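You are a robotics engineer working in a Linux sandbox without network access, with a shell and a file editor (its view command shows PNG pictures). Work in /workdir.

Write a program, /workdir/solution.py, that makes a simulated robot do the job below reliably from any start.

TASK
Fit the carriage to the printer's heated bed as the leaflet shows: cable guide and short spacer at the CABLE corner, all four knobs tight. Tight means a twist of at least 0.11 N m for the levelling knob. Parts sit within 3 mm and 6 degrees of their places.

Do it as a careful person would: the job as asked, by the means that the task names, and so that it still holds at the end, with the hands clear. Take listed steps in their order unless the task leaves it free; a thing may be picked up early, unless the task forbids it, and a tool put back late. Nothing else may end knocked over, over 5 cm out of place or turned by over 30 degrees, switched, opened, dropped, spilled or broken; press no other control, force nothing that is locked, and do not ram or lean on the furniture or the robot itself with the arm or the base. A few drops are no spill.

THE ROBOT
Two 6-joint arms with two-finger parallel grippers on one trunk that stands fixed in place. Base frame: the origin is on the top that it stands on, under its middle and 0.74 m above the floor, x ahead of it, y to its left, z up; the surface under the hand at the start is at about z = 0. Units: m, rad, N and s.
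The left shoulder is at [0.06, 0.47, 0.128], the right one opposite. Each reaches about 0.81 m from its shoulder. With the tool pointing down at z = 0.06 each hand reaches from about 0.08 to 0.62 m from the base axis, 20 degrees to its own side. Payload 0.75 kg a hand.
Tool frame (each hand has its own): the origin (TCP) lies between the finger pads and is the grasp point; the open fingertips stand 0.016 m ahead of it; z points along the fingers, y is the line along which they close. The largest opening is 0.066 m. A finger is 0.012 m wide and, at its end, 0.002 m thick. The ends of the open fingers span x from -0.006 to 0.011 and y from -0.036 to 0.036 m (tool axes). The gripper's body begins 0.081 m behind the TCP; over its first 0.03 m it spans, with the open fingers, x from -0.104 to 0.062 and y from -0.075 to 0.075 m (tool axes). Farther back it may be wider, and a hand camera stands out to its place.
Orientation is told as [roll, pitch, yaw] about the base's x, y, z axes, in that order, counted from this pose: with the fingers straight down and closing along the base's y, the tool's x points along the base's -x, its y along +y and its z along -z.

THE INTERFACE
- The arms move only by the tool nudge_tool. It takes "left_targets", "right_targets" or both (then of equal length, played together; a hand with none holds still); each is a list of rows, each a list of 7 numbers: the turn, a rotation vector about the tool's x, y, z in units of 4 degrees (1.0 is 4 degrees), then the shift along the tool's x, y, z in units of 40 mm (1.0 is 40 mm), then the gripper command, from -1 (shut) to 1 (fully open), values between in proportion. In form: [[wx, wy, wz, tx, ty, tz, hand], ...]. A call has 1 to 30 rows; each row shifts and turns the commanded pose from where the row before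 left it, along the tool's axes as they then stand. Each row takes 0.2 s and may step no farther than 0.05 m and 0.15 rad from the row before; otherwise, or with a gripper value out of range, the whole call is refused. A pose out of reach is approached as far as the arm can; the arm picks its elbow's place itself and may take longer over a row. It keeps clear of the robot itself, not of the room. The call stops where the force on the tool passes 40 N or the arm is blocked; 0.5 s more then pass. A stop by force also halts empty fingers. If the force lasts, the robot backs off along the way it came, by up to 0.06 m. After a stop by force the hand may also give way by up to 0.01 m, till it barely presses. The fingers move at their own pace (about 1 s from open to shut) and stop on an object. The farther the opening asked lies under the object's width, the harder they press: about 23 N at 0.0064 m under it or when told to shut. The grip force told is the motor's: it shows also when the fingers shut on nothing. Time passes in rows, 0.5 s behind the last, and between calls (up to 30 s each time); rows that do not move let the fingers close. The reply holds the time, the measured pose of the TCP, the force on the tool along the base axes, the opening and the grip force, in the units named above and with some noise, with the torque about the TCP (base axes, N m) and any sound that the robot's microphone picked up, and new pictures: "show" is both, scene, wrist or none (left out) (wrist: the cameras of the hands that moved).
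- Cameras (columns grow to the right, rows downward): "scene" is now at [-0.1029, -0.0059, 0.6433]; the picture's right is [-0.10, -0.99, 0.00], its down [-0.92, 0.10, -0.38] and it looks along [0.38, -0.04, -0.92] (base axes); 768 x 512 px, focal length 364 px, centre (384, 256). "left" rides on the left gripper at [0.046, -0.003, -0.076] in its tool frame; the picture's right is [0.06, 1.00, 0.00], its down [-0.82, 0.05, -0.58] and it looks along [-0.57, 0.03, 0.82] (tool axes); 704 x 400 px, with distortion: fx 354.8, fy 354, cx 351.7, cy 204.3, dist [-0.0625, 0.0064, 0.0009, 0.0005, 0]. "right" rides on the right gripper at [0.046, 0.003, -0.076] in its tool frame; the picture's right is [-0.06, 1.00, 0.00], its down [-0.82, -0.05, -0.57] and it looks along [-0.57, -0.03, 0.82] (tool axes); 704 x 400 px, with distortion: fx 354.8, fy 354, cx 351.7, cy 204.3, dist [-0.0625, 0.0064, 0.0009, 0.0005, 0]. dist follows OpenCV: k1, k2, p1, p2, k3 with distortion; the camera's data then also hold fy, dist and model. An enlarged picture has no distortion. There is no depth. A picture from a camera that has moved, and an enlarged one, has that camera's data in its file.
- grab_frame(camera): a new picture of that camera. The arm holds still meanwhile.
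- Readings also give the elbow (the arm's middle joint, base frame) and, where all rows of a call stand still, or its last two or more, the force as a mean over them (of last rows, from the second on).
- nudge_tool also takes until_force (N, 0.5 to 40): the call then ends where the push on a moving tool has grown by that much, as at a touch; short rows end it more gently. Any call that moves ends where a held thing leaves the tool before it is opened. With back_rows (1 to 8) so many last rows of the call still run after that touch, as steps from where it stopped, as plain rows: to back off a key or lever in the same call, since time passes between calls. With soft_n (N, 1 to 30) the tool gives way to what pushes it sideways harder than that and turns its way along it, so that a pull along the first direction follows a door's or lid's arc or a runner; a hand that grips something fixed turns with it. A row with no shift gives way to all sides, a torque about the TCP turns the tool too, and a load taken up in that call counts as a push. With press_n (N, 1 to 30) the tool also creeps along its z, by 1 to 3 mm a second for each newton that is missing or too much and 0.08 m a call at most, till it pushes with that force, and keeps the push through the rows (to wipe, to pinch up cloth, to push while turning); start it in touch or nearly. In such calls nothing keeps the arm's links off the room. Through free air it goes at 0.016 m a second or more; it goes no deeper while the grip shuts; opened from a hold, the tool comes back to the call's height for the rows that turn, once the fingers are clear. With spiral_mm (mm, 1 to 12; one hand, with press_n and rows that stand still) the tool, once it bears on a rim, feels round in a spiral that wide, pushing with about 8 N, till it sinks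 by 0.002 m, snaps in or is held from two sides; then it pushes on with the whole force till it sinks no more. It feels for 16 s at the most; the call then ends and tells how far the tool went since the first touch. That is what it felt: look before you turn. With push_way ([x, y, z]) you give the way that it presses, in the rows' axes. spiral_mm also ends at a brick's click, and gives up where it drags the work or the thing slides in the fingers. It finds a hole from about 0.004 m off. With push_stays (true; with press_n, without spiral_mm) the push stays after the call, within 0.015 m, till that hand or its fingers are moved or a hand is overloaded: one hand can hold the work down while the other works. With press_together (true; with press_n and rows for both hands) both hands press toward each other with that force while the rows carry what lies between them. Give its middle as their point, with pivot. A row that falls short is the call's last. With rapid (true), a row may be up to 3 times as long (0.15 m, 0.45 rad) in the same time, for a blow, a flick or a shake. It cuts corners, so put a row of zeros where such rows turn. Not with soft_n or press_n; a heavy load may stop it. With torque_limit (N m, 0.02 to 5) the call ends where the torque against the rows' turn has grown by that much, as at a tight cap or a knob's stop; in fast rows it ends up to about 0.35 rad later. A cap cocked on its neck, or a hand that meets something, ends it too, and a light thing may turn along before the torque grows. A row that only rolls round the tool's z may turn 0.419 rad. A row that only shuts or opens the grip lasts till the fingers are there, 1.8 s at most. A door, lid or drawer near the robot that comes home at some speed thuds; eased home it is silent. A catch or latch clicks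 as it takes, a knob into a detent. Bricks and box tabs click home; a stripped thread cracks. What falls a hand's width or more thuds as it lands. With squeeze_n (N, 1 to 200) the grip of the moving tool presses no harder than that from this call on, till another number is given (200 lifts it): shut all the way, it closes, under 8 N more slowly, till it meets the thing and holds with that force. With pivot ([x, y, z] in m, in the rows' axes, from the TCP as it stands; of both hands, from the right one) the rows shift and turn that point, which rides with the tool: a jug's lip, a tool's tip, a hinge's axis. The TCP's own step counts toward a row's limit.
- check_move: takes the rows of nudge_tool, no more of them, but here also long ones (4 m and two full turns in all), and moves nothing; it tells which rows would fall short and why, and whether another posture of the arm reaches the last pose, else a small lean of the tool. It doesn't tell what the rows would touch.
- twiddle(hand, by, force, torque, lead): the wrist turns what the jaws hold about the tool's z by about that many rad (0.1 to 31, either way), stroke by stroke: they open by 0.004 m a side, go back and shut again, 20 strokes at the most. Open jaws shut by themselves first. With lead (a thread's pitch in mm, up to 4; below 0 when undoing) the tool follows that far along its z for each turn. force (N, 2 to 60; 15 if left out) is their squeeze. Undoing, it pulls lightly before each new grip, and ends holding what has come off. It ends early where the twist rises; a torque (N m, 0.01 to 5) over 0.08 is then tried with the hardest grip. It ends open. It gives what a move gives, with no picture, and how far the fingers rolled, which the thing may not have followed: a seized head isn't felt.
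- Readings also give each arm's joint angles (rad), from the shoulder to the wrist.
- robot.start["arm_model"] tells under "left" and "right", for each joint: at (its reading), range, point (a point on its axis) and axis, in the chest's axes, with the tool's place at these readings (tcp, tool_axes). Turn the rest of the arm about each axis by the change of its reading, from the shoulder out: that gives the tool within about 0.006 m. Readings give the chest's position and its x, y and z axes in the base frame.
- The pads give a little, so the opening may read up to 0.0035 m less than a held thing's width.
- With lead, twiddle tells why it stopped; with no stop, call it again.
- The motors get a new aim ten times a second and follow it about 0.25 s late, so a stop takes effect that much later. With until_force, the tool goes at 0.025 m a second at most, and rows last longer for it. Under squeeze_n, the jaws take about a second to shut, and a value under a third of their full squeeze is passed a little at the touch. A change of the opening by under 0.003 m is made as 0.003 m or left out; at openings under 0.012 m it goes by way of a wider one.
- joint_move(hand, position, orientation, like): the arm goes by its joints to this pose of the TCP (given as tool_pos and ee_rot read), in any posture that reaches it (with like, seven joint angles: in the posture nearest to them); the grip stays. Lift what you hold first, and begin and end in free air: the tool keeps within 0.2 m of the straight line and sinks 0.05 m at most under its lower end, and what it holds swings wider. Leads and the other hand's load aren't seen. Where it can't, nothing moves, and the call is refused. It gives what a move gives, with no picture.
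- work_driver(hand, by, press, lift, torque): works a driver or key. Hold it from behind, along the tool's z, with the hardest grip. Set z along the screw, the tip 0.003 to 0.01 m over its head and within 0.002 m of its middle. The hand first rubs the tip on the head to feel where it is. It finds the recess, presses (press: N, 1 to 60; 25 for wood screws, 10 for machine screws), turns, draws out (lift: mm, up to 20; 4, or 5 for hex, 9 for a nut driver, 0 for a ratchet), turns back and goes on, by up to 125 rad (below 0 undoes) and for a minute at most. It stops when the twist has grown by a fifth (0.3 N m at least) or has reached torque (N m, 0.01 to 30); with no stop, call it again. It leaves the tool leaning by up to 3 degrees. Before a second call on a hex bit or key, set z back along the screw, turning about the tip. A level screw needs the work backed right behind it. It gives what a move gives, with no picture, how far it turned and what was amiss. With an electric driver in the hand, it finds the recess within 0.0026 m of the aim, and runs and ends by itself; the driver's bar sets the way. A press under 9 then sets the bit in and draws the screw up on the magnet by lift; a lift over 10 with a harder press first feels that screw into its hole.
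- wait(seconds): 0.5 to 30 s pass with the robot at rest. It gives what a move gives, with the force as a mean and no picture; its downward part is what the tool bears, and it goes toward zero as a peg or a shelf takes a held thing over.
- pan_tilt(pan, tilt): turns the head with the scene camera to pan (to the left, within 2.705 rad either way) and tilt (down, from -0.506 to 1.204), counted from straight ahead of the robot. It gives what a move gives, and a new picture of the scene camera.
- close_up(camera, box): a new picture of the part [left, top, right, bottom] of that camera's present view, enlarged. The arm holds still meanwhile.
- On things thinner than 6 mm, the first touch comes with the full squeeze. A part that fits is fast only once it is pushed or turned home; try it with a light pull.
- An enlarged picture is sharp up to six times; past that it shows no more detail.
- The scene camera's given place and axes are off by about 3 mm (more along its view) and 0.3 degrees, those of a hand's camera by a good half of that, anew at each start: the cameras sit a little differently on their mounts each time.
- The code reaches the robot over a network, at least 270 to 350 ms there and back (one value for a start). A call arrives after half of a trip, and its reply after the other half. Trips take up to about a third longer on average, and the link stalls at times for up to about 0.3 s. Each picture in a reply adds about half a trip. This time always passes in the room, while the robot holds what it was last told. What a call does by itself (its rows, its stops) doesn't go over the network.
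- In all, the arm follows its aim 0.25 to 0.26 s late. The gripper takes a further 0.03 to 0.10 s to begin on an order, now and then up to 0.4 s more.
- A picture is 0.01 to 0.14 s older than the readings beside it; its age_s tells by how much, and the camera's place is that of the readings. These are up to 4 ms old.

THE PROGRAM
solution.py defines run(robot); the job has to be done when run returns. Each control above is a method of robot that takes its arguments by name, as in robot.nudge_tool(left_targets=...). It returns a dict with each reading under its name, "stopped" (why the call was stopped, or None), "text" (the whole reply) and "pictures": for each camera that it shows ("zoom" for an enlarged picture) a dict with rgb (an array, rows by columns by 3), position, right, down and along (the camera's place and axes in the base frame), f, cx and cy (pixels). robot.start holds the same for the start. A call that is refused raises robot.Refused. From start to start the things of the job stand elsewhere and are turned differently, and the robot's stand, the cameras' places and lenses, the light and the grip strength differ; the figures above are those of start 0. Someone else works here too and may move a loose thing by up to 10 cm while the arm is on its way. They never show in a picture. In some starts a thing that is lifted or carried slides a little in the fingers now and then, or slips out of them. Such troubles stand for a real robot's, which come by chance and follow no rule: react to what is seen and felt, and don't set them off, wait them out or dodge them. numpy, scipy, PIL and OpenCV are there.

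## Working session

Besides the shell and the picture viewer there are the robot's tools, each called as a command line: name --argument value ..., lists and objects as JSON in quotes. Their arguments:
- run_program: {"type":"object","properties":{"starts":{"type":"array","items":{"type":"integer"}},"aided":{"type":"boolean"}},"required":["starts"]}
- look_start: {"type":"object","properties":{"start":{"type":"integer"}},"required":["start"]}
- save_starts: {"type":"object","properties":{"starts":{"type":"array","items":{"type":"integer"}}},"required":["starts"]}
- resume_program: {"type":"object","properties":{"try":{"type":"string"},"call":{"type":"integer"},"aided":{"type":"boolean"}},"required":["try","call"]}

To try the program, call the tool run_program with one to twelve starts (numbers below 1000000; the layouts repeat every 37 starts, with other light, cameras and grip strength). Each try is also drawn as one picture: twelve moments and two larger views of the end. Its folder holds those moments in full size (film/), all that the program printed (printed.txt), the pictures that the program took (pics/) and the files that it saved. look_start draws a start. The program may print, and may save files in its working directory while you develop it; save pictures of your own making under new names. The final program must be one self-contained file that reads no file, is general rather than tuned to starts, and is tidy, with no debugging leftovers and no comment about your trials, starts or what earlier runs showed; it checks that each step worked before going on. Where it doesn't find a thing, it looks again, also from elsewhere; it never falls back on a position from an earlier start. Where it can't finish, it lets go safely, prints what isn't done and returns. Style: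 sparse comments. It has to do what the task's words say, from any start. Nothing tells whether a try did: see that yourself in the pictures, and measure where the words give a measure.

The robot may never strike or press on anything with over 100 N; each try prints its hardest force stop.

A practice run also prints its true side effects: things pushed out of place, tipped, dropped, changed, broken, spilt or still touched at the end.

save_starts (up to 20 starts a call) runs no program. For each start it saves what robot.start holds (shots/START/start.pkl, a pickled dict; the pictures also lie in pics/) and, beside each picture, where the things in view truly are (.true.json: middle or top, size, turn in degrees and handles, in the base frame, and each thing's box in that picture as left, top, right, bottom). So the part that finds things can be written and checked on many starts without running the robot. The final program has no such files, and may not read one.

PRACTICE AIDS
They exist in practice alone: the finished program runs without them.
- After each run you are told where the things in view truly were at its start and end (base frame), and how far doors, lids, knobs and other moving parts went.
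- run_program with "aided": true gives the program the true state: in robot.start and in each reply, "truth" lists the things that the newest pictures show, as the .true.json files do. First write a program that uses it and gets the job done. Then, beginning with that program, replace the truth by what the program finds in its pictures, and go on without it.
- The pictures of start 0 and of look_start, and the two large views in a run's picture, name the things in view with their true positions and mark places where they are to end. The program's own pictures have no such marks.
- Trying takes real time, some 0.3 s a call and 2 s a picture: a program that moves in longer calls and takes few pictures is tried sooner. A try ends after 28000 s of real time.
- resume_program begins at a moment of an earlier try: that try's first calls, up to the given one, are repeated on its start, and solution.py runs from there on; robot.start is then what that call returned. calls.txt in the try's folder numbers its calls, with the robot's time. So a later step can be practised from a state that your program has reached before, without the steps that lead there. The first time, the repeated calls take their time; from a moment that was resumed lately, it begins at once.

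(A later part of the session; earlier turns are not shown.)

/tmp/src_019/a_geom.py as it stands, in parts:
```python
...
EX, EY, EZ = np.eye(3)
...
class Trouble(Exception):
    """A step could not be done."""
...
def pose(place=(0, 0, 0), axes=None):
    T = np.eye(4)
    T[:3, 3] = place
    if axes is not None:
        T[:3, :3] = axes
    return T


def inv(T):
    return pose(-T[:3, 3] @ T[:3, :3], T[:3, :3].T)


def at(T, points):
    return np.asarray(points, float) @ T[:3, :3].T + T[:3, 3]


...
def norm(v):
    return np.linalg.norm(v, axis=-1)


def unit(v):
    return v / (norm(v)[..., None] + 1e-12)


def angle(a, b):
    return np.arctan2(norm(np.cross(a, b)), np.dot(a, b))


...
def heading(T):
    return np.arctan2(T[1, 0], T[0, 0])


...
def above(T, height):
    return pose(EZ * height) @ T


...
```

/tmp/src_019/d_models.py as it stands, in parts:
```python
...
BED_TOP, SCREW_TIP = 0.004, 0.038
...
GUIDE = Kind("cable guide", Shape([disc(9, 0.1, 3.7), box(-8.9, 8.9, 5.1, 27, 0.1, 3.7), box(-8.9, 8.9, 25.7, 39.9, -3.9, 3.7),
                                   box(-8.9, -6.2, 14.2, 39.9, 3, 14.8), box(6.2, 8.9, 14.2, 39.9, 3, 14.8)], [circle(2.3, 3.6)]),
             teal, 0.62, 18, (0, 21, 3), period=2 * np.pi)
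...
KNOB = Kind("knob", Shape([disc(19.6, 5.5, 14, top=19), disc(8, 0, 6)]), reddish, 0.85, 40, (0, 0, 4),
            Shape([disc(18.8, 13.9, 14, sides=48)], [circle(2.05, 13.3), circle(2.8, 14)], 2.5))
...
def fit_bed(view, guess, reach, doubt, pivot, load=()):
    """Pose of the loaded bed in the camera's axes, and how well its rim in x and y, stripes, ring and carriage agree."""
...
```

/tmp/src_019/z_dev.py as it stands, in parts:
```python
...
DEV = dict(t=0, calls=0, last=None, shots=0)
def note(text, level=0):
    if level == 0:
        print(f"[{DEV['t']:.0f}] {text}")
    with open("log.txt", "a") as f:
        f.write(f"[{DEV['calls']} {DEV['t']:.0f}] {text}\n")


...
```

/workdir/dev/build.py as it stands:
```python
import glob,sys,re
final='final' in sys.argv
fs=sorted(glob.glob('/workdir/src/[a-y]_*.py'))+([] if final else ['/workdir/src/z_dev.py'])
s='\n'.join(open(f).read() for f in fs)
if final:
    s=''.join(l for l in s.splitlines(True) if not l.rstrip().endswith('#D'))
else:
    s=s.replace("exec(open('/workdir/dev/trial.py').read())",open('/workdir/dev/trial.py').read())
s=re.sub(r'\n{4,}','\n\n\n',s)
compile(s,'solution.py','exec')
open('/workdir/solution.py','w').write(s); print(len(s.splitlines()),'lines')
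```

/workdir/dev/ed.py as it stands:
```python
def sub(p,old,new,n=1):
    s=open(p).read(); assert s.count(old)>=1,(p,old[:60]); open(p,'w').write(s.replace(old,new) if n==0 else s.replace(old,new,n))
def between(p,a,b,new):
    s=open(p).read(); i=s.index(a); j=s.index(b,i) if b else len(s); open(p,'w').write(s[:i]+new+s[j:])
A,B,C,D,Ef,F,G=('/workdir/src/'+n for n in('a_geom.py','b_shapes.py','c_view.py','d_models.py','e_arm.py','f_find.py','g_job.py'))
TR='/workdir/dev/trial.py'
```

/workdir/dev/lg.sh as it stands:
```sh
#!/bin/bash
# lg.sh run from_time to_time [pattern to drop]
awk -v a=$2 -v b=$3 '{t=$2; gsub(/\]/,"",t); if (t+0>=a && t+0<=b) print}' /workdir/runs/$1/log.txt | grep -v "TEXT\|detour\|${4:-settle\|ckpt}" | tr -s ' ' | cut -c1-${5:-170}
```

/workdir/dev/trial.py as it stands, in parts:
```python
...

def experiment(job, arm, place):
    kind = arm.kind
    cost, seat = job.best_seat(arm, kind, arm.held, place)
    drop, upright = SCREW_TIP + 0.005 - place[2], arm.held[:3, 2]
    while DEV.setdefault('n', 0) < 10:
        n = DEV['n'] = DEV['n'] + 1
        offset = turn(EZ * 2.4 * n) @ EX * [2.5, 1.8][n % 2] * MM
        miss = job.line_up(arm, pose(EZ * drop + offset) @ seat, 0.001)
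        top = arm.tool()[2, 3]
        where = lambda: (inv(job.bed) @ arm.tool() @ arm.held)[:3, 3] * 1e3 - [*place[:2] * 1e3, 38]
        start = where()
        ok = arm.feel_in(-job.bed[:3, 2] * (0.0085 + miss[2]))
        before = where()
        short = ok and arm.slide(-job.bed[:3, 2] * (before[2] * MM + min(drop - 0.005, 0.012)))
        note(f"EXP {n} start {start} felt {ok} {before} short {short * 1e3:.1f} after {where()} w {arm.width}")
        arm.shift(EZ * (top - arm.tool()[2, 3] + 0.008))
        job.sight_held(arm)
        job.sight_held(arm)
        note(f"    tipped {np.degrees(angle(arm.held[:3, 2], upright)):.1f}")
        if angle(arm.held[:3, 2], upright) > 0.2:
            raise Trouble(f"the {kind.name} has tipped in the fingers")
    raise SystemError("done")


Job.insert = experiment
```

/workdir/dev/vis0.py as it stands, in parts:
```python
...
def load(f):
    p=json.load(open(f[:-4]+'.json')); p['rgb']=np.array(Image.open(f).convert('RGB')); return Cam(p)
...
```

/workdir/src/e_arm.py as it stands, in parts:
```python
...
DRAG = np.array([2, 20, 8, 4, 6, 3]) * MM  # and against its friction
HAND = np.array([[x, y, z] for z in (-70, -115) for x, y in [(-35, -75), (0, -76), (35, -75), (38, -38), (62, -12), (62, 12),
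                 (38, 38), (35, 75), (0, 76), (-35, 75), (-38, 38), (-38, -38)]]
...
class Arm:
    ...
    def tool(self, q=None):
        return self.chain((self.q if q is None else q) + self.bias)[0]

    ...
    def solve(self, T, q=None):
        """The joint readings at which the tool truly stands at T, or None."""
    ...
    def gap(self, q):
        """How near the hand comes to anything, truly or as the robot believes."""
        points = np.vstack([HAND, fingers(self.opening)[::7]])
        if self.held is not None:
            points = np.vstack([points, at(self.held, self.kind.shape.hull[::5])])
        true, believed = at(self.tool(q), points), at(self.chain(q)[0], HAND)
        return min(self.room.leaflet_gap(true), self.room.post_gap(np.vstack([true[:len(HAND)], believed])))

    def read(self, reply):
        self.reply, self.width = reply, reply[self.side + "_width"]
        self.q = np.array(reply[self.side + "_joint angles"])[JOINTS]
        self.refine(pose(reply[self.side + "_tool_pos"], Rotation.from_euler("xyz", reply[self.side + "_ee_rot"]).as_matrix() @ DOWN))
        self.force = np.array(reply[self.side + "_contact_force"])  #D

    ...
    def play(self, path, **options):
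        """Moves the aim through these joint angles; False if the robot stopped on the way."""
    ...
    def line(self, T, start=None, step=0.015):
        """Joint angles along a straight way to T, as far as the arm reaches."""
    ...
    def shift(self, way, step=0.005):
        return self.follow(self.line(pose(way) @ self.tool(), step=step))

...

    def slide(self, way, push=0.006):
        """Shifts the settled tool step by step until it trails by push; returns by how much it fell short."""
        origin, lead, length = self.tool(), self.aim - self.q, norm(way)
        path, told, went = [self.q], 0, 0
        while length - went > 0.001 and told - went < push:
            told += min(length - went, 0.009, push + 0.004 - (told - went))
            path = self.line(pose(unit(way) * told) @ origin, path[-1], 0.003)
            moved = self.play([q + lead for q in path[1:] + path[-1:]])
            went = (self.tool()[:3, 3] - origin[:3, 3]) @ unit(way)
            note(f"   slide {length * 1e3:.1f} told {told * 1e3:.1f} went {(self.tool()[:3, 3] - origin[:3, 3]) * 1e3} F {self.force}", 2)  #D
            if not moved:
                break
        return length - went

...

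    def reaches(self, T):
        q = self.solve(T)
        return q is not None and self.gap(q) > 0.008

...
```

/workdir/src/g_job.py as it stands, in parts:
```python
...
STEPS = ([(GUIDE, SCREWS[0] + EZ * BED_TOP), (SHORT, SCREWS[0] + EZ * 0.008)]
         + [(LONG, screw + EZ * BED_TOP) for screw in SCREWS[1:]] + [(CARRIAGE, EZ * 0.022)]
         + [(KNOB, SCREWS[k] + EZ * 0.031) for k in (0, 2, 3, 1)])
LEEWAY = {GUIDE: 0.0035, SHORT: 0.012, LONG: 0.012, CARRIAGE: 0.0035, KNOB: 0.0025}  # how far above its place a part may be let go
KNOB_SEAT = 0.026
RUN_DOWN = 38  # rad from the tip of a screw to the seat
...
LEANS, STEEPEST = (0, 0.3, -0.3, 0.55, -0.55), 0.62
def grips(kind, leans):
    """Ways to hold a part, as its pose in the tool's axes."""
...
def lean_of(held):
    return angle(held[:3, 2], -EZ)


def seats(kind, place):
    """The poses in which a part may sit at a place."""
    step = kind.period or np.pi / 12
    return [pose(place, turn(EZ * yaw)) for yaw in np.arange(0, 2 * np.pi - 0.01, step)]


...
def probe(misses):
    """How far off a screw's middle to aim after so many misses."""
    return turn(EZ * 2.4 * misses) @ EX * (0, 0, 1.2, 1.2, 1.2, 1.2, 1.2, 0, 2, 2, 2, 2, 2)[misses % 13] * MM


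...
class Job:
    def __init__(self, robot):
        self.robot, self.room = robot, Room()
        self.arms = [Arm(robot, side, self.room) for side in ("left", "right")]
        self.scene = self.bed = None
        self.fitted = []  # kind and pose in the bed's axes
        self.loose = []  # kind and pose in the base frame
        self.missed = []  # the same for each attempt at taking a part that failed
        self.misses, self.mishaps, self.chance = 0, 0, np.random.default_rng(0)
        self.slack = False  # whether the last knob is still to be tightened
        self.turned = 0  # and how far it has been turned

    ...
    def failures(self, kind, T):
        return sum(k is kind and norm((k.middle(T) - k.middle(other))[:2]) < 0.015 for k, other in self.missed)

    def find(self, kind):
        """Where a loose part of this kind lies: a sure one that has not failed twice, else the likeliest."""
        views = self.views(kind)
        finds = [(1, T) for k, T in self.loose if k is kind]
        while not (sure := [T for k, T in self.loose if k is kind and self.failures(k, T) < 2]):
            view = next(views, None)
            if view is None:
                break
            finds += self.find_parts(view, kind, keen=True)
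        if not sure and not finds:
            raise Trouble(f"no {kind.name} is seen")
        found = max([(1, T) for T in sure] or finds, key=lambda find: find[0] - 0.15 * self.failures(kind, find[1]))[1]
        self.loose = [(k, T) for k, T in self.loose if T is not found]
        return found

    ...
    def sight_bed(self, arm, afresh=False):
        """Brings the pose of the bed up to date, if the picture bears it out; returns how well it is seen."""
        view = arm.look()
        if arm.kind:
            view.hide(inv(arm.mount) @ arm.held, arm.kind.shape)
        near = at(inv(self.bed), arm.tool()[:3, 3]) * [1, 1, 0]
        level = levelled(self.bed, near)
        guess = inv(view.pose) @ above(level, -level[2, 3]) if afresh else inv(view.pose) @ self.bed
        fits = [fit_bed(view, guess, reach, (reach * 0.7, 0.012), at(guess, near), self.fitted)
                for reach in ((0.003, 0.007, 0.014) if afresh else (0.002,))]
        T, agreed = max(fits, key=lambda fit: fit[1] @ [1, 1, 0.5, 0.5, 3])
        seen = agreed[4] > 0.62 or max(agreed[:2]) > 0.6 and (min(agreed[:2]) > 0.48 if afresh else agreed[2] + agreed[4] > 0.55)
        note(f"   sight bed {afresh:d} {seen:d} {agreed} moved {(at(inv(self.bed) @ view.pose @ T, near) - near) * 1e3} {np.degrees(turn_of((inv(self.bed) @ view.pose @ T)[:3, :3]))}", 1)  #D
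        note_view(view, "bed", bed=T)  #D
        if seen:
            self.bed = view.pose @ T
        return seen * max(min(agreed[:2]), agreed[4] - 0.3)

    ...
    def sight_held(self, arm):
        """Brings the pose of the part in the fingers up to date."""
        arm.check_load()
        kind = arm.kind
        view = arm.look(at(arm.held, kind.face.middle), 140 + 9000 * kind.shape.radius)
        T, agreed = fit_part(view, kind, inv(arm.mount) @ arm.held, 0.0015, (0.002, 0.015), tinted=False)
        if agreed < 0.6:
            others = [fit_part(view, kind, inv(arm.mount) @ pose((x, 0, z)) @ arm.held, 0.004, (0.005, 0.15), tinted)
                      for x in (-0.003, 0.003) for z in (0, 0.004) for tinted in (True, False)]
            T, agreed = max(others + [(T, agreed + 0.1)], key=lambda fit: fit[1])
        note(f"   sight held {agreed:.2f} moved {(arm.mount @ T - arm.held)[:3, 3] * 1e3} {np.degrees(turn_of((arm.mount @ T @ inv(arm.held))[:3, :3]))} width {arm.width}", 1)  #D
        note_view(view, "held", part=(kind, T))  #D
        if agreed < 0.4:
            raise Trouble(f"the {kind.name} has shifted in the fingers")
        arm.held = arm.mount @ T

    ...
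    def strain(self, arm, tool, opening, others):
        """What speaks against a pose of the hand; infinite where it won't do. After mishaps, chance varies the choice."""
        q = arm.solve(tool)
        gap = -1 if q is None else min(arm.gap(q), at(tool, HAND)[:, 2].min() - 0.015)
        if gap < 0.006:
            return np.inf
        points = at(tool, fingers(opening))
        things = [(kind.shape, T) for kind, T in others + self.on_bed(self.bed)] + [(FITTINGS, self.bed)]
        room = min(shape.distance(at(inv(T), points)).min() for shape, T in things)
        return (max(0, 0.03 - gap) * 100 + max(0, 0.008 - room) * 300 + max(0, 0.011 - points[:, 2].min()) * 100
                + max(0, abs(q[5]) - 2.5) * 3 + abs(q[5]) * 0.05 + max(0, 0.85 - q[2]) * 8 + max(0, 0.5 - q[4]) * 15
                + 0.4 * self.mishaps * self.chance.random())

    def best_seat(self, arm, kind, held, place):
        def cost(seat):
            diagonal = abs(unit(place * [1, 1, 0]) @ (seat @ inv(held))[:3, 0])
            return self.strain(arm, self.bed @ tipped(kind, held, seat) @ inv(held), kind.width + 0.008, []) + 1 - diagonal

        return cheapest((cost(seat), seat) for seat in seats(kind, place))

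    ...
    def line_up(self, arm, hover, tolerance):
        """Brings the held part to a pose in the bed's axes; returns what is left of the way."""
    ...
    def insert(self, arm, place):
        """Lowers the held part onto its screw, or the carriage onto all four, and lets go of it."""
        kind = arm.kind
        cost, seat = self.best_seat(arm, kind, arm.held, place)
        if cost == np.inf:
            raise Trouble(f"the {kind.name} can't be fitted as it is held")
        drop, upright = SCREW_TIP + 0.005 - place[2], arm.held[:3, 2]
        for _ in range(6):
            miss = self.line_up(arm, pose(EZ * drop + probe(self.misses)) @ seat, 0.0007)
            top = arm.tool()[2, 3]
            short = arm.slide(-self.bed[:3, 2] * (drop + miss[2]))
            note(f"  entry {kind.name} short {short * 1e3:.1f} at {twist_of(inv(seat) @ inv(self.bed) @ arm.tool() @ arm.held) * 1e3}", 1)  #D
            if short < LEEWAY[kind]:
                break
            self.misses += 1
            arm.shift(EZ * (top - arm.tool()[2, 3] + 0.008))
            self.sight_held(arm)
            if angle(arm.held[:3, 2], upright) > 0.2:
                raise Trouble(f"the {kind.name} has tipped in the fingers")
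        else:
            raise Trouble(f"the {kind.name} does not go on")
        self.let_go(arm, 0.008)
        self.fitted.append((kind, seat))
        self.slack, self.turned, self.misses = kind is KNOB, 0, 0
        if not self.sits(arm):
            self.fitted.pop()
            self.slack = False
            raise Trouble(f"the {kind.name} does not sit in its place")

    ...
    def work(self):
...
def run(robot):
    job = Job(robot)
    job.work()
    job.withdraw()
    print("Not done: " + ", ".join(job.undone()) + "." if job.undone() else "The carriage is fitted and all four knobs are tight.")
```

```bash
cd /workdir && python3 - <<'E'
exec(open('/workdir/dev/ed.py').read())
between(Ef,"    def slide(self, way, push=0.006):","    def reaches(self, T):",'''    def slide(self, way, push, shakes=()):
        """Shifts the settled tool step by step; returns by how much it fell short.

        Where it trails by push, the wrist circles by each of the shakes (rad) in turn to free what has caught."""
        origin, lead, length = self.tool(), self.aim - self.q, norm(way)
        path, told, went, left = [self.q], 0, 0, list(shakes)
        while length - went > 0.001:
            if told - went < push:
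                told += min(length - went, 1.75 * push - (told - went))
                path = self.line(pose(unit(way) * told) @ origin, path[-1], 0.003)
                stops = path[1:]
            elif left and length - went > 0.002:
                stops = path[-1] + left.pop(0) * CIRCLE
            else:
                break
            moved = self.play([q + lead for q in [*stops, path[-1]]])
            went = (self.tool()[:3, 3] - origin[:3, 3]) @ unit(way)
            note(f"   slide {length * 1e3:.1f} told {told * 1e3:.1f} went {(self.tool()[:3, 3] - origin[:3, 3]) * 1e3} F {self.force} shakes {len(shakes) - len(left)}", 2)  #D
            if not moved:
                break
        return length - went

''')
sub(Ef,"HAND = np.array(","CIRCLE = np.array([[0, 0, 0, np.cos(a), np.sin(a), 0] for a in np.arange(13) * np.pi / 6])\nHAND = np.array(")
between(G,"        kind = arm.kind\n        cost, seat = self.best_seat(arm, kind, arm.held, place)\n        if cost == np.inf:\n            raise Trouble(f\"the {kind.name} can't be fitted","            note(f\"  entry",'''        kind, drop, upright = arm.kind, SCREW_TIP + 0.005 - place[2], arm.held[:3, 2]
        for _ in range(7):
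            cost, seat = self.best_seat(arm, kind, arm.held, place)
            if cost == np.inf:
                raise Trouble(f"the {kind.name} can't be fitted as it is held")
            miss = self.line_up(arm, pose(EZ * drop + probe(self.misses)) @ seat, 0.0007)
            top = arm.tool()[2, 3]
            short = arm.slide(-self.bed[:3, 2] * (drop + miss[2]), 0.0025, SHAKES)
''')
sub(G,"""            self.slack = False
            raise Trouble(f"the {kind.name} does not sit""","""            self.slack, self.astray = False, seat
            raise Trouble(f"the {kind.name} does not sit""")
sub(G,"self.slack, self.turned, self.misses = kind is KNOB, 0, 0","self.slack, self.turned, self.misses, self.astray = kind is KNOB, 0, 0, None")
sub(G,"""        self.misses, self.mishaps""","""        self.astray = None  # the seat at which the last part was let go but not seen
        self.misses, self.mishaps""")
sub(G,'''a sure one that has not failed twice, else the likeliest."""
''','''one left at its screw, a sure one that has not failed twice, or the likeliest."""
        if self.astray is not None and self.failures(kind, self.bed @ self.astray) <= self.mishaps // 3:
            return self.bed @ self.astray
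''')
sub(G,"+ 0.4 * self.mishaps * self.chance.random())","+ 0.4 * (self.mishaps + min(self.misses, 6) / 2) * self.chance.random())")
sub(G,"KNOB_SEAT = 0.026","SHAKES = 0.01, 0.015, 0.015\nKNOB_SEAT = 0.026")
sub(G,"""        fits = [fit_bed(view, guess, reach, (reach * 0.7, 0.012), at(guess, near), self.fitted)
""","""        height = (0.0002,) * (arm.kind is KNOB and not afresh)  # a knob hides too much to judge the height by
        fits = [fit_bed(view, guess, reach, (reach * 0.7, 0.004 if height else 0.012, *height), at(guess, near), self.fitted)
""")
E
grep -n "\.slide(" src/*.py | cut -c1-150; sh dev/lg.sh 019_start41 55 345 'ckpt\|settle\|snug\| at \[0\.\|slide\|sight held\|\] bed \[' 140 | head -70
```

```text
src/g_job.py:401:        if norm(miss[:2]) > 0.006 or arm.slide(arm.tool()[:3, 2] * miss[2], 0.004) > 0.0055:
src/g_job.py:425:        arm.slide(-EZ * ((arm.tool() @ arm.held)[2, 3] - T[2, 3] + 0.002), 0.002)
src/g_job.py:481:            short = arm.slide(-self.bed[:3, 2] * (drop + miss[2]), 0.0025, SHAKES)
src/g_job.py:554:                arm.slide(arm.tool()[:3, 2] * miss[2], 0.002)
[40 78] spot cable guide 1.07 [371.93 256.96 13.85] tilt 25.4 moved [-2.48 -2.69 2.43]
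[40 78] cable guide by left cost 6.64 lean 0.00 direct True
[44 86] spot cable guide 0.88 [371.85 257.12 14.16] tilt 23.6 moved [-0.07 0.12 0.42]
[44 86] pick miss [ 1.06 -1.03 17.91]
[47 91] gripped 0.0174 held [ 4.73 0. 16.49] tilt 0.8
[53 101] sight bed 1 0 [0.43 0.9 0.96 0.27 0. ] moved [2.7 2.42 0.07] [-0.14 0.07 -0.34]
[57 107] sight bed 1 1 [0.89 0.65 0.95 0.69 0. ] moved [ 2.54 2.57 -0.03] [-0.06 0.15 -0.35]
[57 107] TROUBLE the left arm does not reach there
[64 120] carriage at [ 0.27 -0.34 0.02] 0.96
[66 120] rest 1.56 of 12 [-0.07 0. 0.01]
[79 161] spot cable guide 1.03 [324.44 -4.16 5.61] tilt 7.2 moved [ 2.21 2.93 -0.38]
[79 161] cable guide by right cost 5.25 lean 0.00 direct True
[84 170] spot cable guide 0.93 [324.09 -4.91 4.89] tilt 7.1 moved [-0.34 -0.76 -0.75]
[84 170] pick miss [-1.11 0.15 17.69]
[88 177] gripped 0.0174 held [ 4.56 0. 14.59] tilt 0.0
[94 185] sight bed 1 1 [0.78 0.73 0.96 0.71 0. ] moved [-4.67 5.67 0.04] [0.06 0.06 0.42]
[101 203] TROUBLE something is under the right hand
[108 214] carriage at [ 0.27 -0.34 0.02] 0.96
[110 214] rest 0.82 of 12 [ 0. -0.04 0.01]
[120 241] spot cable guide 1.01 [280.66 -78.79 5.4 ] tilt 7.1 moved [-1.79 1.2 -0.63]
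[120 241] cable guide by right cost 5.66 lean 0.00 direct True
[124 247] spot cable guide 0.93 [280.57 -79.62 5.14] tilt 7.4 moved [-0.12 -0.82 -0.19]
[124 247] pick miss [-0.22 0.48 17.33]
[128 254] gripped 0.0174 held [ 4.61 0. 15.17] tilt 0.5
[134 262] sight bed 1 1 [0.74 0.77 0.96 0.68 0. ] moved [-4.83 5.97 0.02] [0.08 0.11 0.43]
[139 271] sight bed 0 1 [0.74 0.81 0.96 0. 0. ] moved [-0.81 0.97 0.1 ] [-0.14 -0.02 -0. ]
[139 271] line up 0 miss [ 0.87 -0.94 0.46] [0.45 0.69 0.19]
[139 271] TROUBLE the right arm does not reach there
[146 284] carriage at [ 0.27 -0.34 0.02] 0.96
[148 284] rest 1.12 of 12 [0. 0.04 0.01]
[159 314] spot cable guide 1.00 [359.62 -77.83 5.92] tilt 7.2 moved [-2.86 1.74 -0.08]
[159 314] cable guide by right cost 6.28 lean 0.00 direct True
[164 323] spot cable guide 0.93 [359.45 -78.88 5.22] tilt 7.4 moved [-0.19 -1.02 -0.65]
[164 323] pick miss [ 0.62 0.95 19.12]
[168 330] gripped 0.0174 held [ 5.57 0. 15.37] tilt 0.3
[174 338] sight bed 1 1 [0.81 0.77 0.97 0.73 0. ] moved [-4.47 5.58 -0.52] [0. 0.06 0.4 ]
[174 338] TROUBLE the right arm does not reach there
```

```bash
cd /workdir && cat dev/ck.py | head -20; cat > /tmp/c.py <<'E'
exec(open('/workdir/dev/lib.py').read())
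class U(pickle.Unpickler):
    def persistent_load(self,k): return None if k=='robot' else globals()[k]
    def find_class(self,m,n): return globals()[n] if n in globals() and not m.startswith('numpy') else super().find_class(m,n)
job,_=U(open(sorted(glob.glob('/workdir/ckpt/41_5[45].*'))[0],'rb')).load()
print(job.bed[:3,3],heading(job.bed))
for arm in job.arms:
  for held in grips(GUIDE,LEANS):
    seat=seats(GUIDE,STEPS[0][1])[0]; tool=job.bed@seat@inv(held); q=arm.solve(tool); q2=arm.solve(above(tool,.045))
    print(arm.side,f"{lean_of(held):.2f}",tool[:3,2].round(2),tool[:3,0].round(1),f"{job.best_seat(arm,GUIDE,held,STEPS[0][1])[0]:.2f}",q if q is None else (q.round(2),round(arm.gap(q),3),None if q2 is None else q2[2].round(2)))
E
python3 /tmp/c.py; sh dev/lg.sh 019_start41 345 540 'ckpt\|settle\|snug\| at \[0\.\|slide\|sight \|\] bed \[\|pick miss\|spot' 140 | head -30
```

```text
exec(open('/workdir/dev/lib.py').read())
class FakeRobot: pass
def loadck(f):
    class U(pickle.Unpickler):
        def persistent_load(self,k): return FakeRobot() if k=='robot' else globals()[k]
    return U(open(f,'rb')).load()[0]
[ 0.322 -0.08   0.   ] -1.5663032159379053
left 0.00 [ 0.  0. -1.] [1. 0. 0.] 5.64 (array([ 0.92,  1.07,  0.49, -0.01,  1.59, -2.17]), np.float64(0.07), None)
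left 0.30 [-0.3  -0.   -0.96] [ 1.   0.  -0.3] inf None
left 0.30 [ 0.3   0.   -0.96] [1.  0.  0.3] 3.17 (array([ 1.02,  0.85,  0.96, -0.28,  1.2 , -1.99]), np.float64(0.092), np.float64(0.88))
left 0.55 [-0.52 -0.   -0.85] [ 0.9  0.  -0.5] inf None
left 0.55 [ 0.52  0.   -0.85] [0.9 0.  0.5] 4.68 (array([ 1.09,  0.78,  1.17, -0.59,  1.02, -1.73]), np.float64(0.093), np.float64(1.12))
left 0.00 [ 0.  0. -1.] [-1. -0.  0.] 6.39 (array([ 0.92,  1.12,  0.39, -0.  ,  1.65,  0.97]), np.float64(0.03), None)
left 0.30 [ 0.3   0.   -0.96] [-1.  -0.  -0.3] 3.12 (array([ 1.01,  0.86,  0.93, -0.28,  1.22,  1.14]), np.float64(0.072), np.float64(0.84))
left 0.30 [-0.3  -0.   -0.96] [-1.  -0.   0.3] inf None
left 0.55 [ 0.52  0.   -0.85] [-0.9 -0.  -0.5] 3.88 (array([ 1.09,  0.78,  1.15, -0.58,  1.03,  1.4 ]), np.float64(0.093), np.float64(1.09))
left 0.55 [-0.52 -0.   -0.85] [-0.9 -0.   0.5] inf None
right 0.00 [ 0.  0. -1.] [1. 0. 0.] 4.69 (array([ 0.89,  1.01,  0.61,  0.03,  1.58, -2.24]), np.float64(0.07), np.float64(0.43))
right 0.30 [-0.3  -0.   -0.96] [ 1.   0.  -0.3] inf None
right 0.30 [ 0.3   0.   -0.96] [1.  0.  0.3] 3.17 (array([ 0.98,  0.82,  1.02, -0.24,  1.21, -2.06]), np.float64(0.092), np.float64(0.94))
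right 0.55 [-0.52 -0.   -0.85] [ 0.9  0.  -0.5] inf None
right 0.55 [ 0.52  0.   -0.85] [0.9 0.  0.5] 4.68 (array([ 1.06,  0.75,  1.22, -0.56,  1.04, -1.78]), np.float64(0.093), np.float64(1.17))
right 0.00 [ 0.  0. -1.] [-1. -0.  0.] 5.13 (array([0.88, 1.04, 0.54, 0.04, 1.61, 0.89]), np.float64(0.03), np.float64(0.28))
right 0.30 [ 0.3   0.   -0.96] [-1.  -0.  -0.3] 3.12 (array([ 0.97,  0.83,  0.99, -0.24,  1.23,  1.07]), np.float64(0.072), np.float64(0.91))
right 0.30 [-0.3  -0.   -0.96] [-1.  -0.   0.3] inf None
right 0.55 [ 0.52  0.   -0.85] [-0.9 -0.  -0.5] 3.88 (array([ 1.05,  0.76,  1.2 , -0.55,  1.04,  1.34]), np.float64(0.093), np.float64(1.15))
right 0.55 [-0.52 -0.   -0.85] [-0.9 -0.   0.5] inf None
[181 351] carriage at [ 0.27 -0.34 0.02] 0.96
[183 351] rest 1.40 of 12 [ 0. -0.08 0.01]
[198 398] cable guide by left cost 5.39 lean 0.30 direct True
[207 419] gripped 0.0174 held [-2.36 0. 14.52] tilt 17.0
[229 455] line up 0 miss [-0.29 -0.2 -1.56] [-0.03 -0.26 -0.43]
[231 459] entry cable guide short 31.4 at [ 1.49 0.77 31.28 4.68 -11.01 -11.35]
[250 484] line up 0 miss [0.27 0.42 0.46] [-0.2 -0.34 -0.24]
[252 489] entry cable guide short 32.7 at [ 2.86 1.05 32.6 2.8 -16.98 -6.2 ]
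[271 514] line up 0 miss [-0.73 0.15 0.86] [ 0.21 -0.69 -0.46]
[279 527] entry cable guide short 1.2 at [ 0.81 0.4 1.18 6.49 -13. -10.88]
[284 533] placed cable guide 0.90 off [-0.71 -0.38 -0.01] [-0.12 -0.5 -0.16]
[287 540] short spacer by left cost 3.00 lean 0.00 direct False
```

```bash
cd /workdir && python3 - <<'E'
exec(open('/workdir/dev/ed.py').read())
sub(G,"max(0, 0.85 - q[2]) * 8","max(0, 0.85 - q[2]) ** 2 * 55")
between(TR,"def experiment(job","Job.insert = experiment",'''def experiment(job, arm, place):
    kind = arm.kind
    drop, upright = SCREW_TIP + 0.005 - place[2], arm.held[:3, 2]
    while DEV.setdefault('n', 0) < 12:
        n = DEV['n'] = DEV['n'] + 1
        cost, seat = job.best_seat(arm, kind, arm.held, place)
        miss = job.line_up(arm, pose(EZ * drop + probe(job.misses)) @ seat, 0.0007)
        top = arm.tool()[2, 3]
        where = lambda: (inv(job.bed) @ arm.tool() @ arm.held)[:3, 3] * 1e3 - [*place[:2] * 1e3, 38]
        start = where()
        short = arm.slide(-job.bed[:3, 2] * (drop + miss[2]), 0.0025, SHAKES)
        text = f"EXP {n} q6 {arm.q[5]:.1f} start {start} short {short * 1e3:.1f} after {where()}"
        job.misses = 0 if short < LEEWAY[kind] else job.misses + 1
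        arm.shift(EZ * (top - arm.tool()[2, 3] + 0.008))
        job.sight_held(arm)
        note(f"{text} tipped {np.degrees(angle(arm.held[:3, 2], upright)):.1f}")
        if angle(arm.held[:3, 2], upright) > 0.2:
            raise Trouble(f"the {kind.name} has tipped in the fingers")
    raise SystemError("done")


''')
sub(TR,"        job.work()\n","        job.astray = None\n        job.work()\n")
E
python3 dev/build.py
```

```text
1803 lines
```

resume_program --try "019_start41" --call 549

```text
start 41: the program ran to its end; ended at 1603 s after 317 calls; force stops 0; side effects: bed knob3 is still touched; picture: runs/022_start41/film.png
truly, at the start (base frame, m): heated bed middle [0.325, -0.08, 0.019], turned -90.0 degrees; cable guide middle [0.379, 0.274, 0.016], turned -35.0 degrees; short spacer middle [0.33, 0.24, 0.015], turned -90.0 degrees; long spacer middle [0.33, 0.188, 0.017], turned -90.0 degrees; long spacer middle [0.299, 0.166, 0.017], turned -10.0 degrees; long spacer middle [0.306, 0.044, 0.009], turned 79.0 degrees; bed carriage middle [0.267, -0.334, 0.018], turned 177.0 degrees; levelling knob middle [0.103, 0.227, 0.007], turned -90.0 degrees; levelling knob middle [0.22, 0.184, 0.009], turned 123.0 degrees; levelling knob middle [0.236, 0.097, 0.015], turned -11.0 degrees; levelling knob middle [0.392, 0.12, 0.015], turned -90.0 degrees; spacer board middle [0.33, 0.165, 0.006], turned -90.0 degrees; leaflet middle [0.611, -0.099, 0.133], turned -90.0 degrees; carriage board middle [0.337, -0.367, 0.004], turned -100.0 degrees
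truly, at the end (base frame, m): heated bed middle [0.303, -0.088, 0.019], turned -89.0 degrees; cable guide middle [0.392, -0.012, 0.01], turned -90.0 degrees; short spacer middle [0.377, -0.011, 0.015], turned 9.0 degrees; long spacer middle [0.227, -0.015, 0.014], turned -81.0 degrees; long spacer middle [0.38, -0.161, 0.014], turned -171.0 degrees; bed carriage middle [0.302, -0.089, 0.033], turned 91.0 degrees; levelling knob middle [0.103, 0.227, 0.007], turned -90.0 degrees; levelling knob middle [0.22, 0.184, 0.009], turned 123.0 degrees; levelling knob middle [0.236, 0.098, 0.015], turned -11.0 degrees; levelling knob middle [0.376, -0.013, 0.051], turned 71.0 degrees; spacer board middle [0.33, 0.166, 0.006], turned -90.0 degrees; leaflet middle [0.611, -0.099, 0.133], turned -90.0 degrees; carriage board middle [0.337, -0.367, 0.004], turned -100.0 degrees
[1018] resumed /workdir/ckpt/41_1018.3.pkl at 1018.3
[1127] EXP 1 q6 -0.0 start [0.54 0.16 5.93] short 0.7 after [-0.08 -0.52 -6.32] tipped 1.0
[1165] EXP 2 q6 0.2 start [0.45 0.6  6.02] short 0.4 after [-0.12 -0.85 -6.54] tipped 2.0
[1202] EXP 3 q6 -2.6 start [-0.63  0.36  3.96] short 0.3 after [-0.14 -0.53 -6.71] tipped 1.3
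[1244] EXP 4 q6 -0.0 start [ 0.63 -0.16  4.37] short 0.7 after [ 0.38 -0.53 -6.26] tipped 1.8
[1318] EXP 5 q6 -0.0 start [ 0.41 -0.31  5.3 ] short 1.8 after [-1.92 -0.21 -5.17] tipped 4.3
[1350] EXP 6 q6 -2.6 start [ 0.38 -0.37  5.03] short 0.4 after [ 0.31 -0.76 -6.61] tipped 3.8
[1399] EXP 7 q6 2.6 start [-0.41 -0.42  5.73] short 0.5 after [-0.2  -0.73 -6.47] tipped 1.8
[1456] EXP 8 q6 -0.0 start [0.07 0.31 4.23] short 1.8 after [-1.91 -0.62 -5.23] tipped 2.6
[1499] EXP 9 q6 2.6 start [0.34 0.29 4.3 ] short -0.1 after [ 0.19 -0.08 -7.09] tipped 1.1
[1539] EXP 10 q6 -0.0 start [0.4  0.23 6.53] short 0.6 after [ 0.26 -0.31 -6.38] tipped 1.4
[1572] EXP 11 q6 -0.3 start [0.25 0.1  4.15] short 1.0 after [ 0.54 -0.49 -5.95] tipped 4.3
[1603] EXP 12 q6 2.5 start [-0.18  0.17  6.1 ] short 0.5 after [-0.35 -0.21 -6.49] tipped 3.7
[1603]            ~~~~~~~~~~~^^^^^^^^^^^^ |   File "solution.py", line 1799, in experiment |     raise SystemError("done") | SystemError: done
```

resume_program --try "019_start51" --call 104

```text
start 51: the program ran to its end; ended at 730 s after 306 calls; force stops 0; side effects: bed spacer0 is still touched; picture: runs/023_start51/film.png
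truly, at the start (base frame, m): heated bed middle [0.324, -0.086, 0.019], turned 169.0 degrees; cable guide middle [0.42, 0.263, 0.016], turned -25.0 degrees; short spacer middle [0.313, 0.243, 0.015], turned 52.0 degrees; long spacer middle [0.333, 0.193, 0.017], turned -90.0 degrees; long spacer middle [0.329, 0.153, 0.017], turned -2.0 degrees; long spacer middle [0.334, 0.089, 0.017], turned -90.0 degrees; bed carriage middle [0.353, -0.38, 0.018], turned -84.0 degrees; levelling knob middle [0.268, 0.245, 0.015], turned -90.0 degrees; levelling knob middle [0.076, 0.118, 0.007], turned 63.0 degrees; levelling knob middle [0.158, 0.076, 0.007], turned -168.0 degrees; levelling knob middle [0.41, 0.174, 0.015], turned 18.0 degrees; spacer board middle [0.333, 0.17, 0.006], turned -90.0 degrees; leaflet middle [0.582, -0.139, 0.133], turned -87.0 degrees; carriage board middle [0.318, -0.349, 0.004], turned -93.0 degrees
truly, at the end (base frame, m): heated bed middle [0.336, -0.082, 0.019], turned 174.0 degrees; cable guide middle [0.402, -0.18, 0.01], turned 175.0 degrees; short spacer middle [0.404, -0.166, 0.054], turned 27.0 degrees; long spacer middle [0.333, 0.193, 0.017], turned -90.0 degrees; long spacer middle [0.329, 0.153, 0.017], turned -2.0 degrees; long spacer middle [0.334, 0.089, 0.017], turned -90.0 degrees; bed carriage middle [0.353, -0.38, 0.018], turned -84.0 degrees; levelling knob middle [0.268, 0.245, 0.015], turned -90.0 degrees; levelling knob middle [0.076, 0.118, 0.007], turned 63.0 degrees; levelling knob middle [0.158, 0.076, 0.007], turned -168.0 degrees; levelling knob middle [0.41, 0.174, 0.015], turned 18.0 degrees; leaflet middle [0.582, -0.139, 0.133], turned -87.0 degrees; carriage board middle [0.318, -0.349, 0.004], turned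 -93.0 degrees; spacer board middle [0.333, 0.17, 0.006], turned -90.0 degrees; model kit box middle [0.62, -0.53, 0.035], turned -96.0 degrees
[203] resumed /workdir/ckpt/51_202.6.pkl at 202.6
[335] EXP 1 q6 2.3 start [ 0.35 -0.09  5.42] short 0.3 after [  0.45  -0.07 -29.69] tipped 0.3
[374] EXP 2 q6 -0.9 start [-0.89  0.13  6.23] short 1.0 after [  0.39   0.12 -29.03] tipped 0.5
[410] EXP 3 q6 -0.9 start [-0.42  0.55  4.82] short 0.9 after [ -0.56  -0.79 -29.08] tipped 0.5
[444] EXP 4 q6 -0.9 start [ 0.34 -0.11  5.22] short 0.9 after [ -0.38  -1.06 -29.07] tipped 0.4
[479] EXP 5 q6 -0.9 start [ 0.6  -0.13  5.06] short -0.2 after [  0.85  -0.72 -30.18] tipped 0.4
[511] EXP 6 q6 -0.9 start [ 0.55 -0.17  1.93] short 1.3 after [ -0.32  -0.46 -28.66] tipped 0.4
[555] EXP 7 q6 -0.9 start [ 0.   -0.3   4.04] short 0.9 after [ -0.26  -0.48 -29.08] tipped 0.4
[585] EXP 8 q6 -0.9 start [ 0.13 -0.66  5.47] short 1.0 after [ -0.98  -1.35 -29.01] tipped 0.3
[625] EXP 9 q6 -0.9 start [-0.29 -0.18  3.9 ] short 1.0 after [ -0.44  -1.24 -28.99] tipped 0.2
[663] EXP 10 q6 -0.9 start [ 0.46 -0.    5.6 ] short 1.0 after [  0.1   -1.72 -28.97] tipped 0.1
[697] EXP 11 q6 -1.0 start [-0.18 -0.22  5.62] short 0.8 after [ -1.01  -1.33 -29.19] tipped 0.1
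[730] EXP 12 q6 -1.0 start [-0.16 -0.79  4.6 ] short 1.0 after [ -0.32  -1.18 -29.04] tipped 0.0
[730]            ~~~~~~~~~~~^^^^^^^^^^^^ |   File "solution.py", line 1799, in experiment |     raise SystemError("done") | SystemError: done
```

```bash
cd /workdir && ls && ls dev && wc -l src/* && cat dev/trial_main.py && cat dev/build.py
```

```text
ckpt
ckpt016
ckpt_018
dev
pics
runs
shots
solution.py
src
start0
b1.py
b2.py
b3.py
b4.py
b5.py
b6.py
base.py
bedfit0.py
bedset.py
build.py
c1.py
ck.py
d2.py
d3.py
d4.py
dims.py
e1.py
e2.py
e3.py
e4.py
ed.py
entries.py
f1.py
f10.py
f11.py
f2.py
f3.py
f4.py
f5.py
f6.py
f7.py
f8.py
f9.py
g1.py
g2.py
g3.py
g4.py
g5.py
h1.py
h2.py
h3.py
hover.py
k1.py
kin0.py
knobstats.py
lg.sh
lib.py
lint.py
m1.py
m2.py
mont.py
r1.py
s1.py
slips.py
t1.py
t2.py
t3.py
tg.py
tq.py
trial.py
trial_knob.py
trial_main.py
trial_tight.py
vis0.py
   91 src/a_geom.py
   69 src/b_shapes.py
  212 src/c_view.py
  159 src/d_models.py
  304 src/e_arm.py
  152 src/f_find.py
  657 src/g_job.py
   93 src/z_dev.py
 1737 total

DROPS = set()


class Dropper(Spy):
    def nudge_tool(self, **kw):
        key = next(k for k in kw if k.endswith("_targets"))
        if DEV.get('drop') and len(kw[key]) > 5:
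            width, share = DEV.pop('drop')
            for row in kw[key][int(len(kw[key]) * share):]:
                row[6] = 2 * (width + 0.012) / FULL_OPENING - 1
            note(f"DROP at {share:.2f} of {len(kw[key])}", 1)
        return Spy.__getattr__(self, 'nudge_tool')(**kw)


def run(robot):
    robot = Dropper(robot)
    t0 = time.time()
    if START in DROPS:
        plain, done, rng = Job.locate_bed, [], np.random.default_rng(START)

        def locate_bed(job, arm, hover):
            if done.count(len(job.fitted)) < 1:
                done.append(len(job.fitted))
                DEV['drop'] = arm.kind.width, rng.uniform(0.0, 0.75)
            return plain(job, arm, hover)
        Job.locate_bed = locate_bed
    try:
        job = load_state(robot) if robot.start['time_s'] > 0 else Job(robot)
        job.work()
        job.withdraw()
        note(f"undone {job.undone()}")
    except Exception:
        note(traceback.format_exc(), 1); note(' | '.join(traceback.format_exc().splitlines()[-4:])[-200:])
import glob,sys,re
final='final' in sys.argv
fs=sorted(glob.glob('/workdir/src/[a-y]_*.py'))+([] if final else ['/workdir/src/z_dev.py'])
s='\n'.join(open(f).read() for f in fs)
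if final:
    s=''.join(l for l in s.splitlines(True) if not l.rstrip().endswith('#D'))
else:
    s=s.replace("exec(open('/workdir/dev/trial.py').read())",open('/workdir/dev/trial.py').read())
s=re.sub(r'\n{4,}','\n\n\n',s)
compile(s,'solution.py','exec')
open('/workdir/solution.py','w').write(s); print(len(s.splitlines()),'lines')
```

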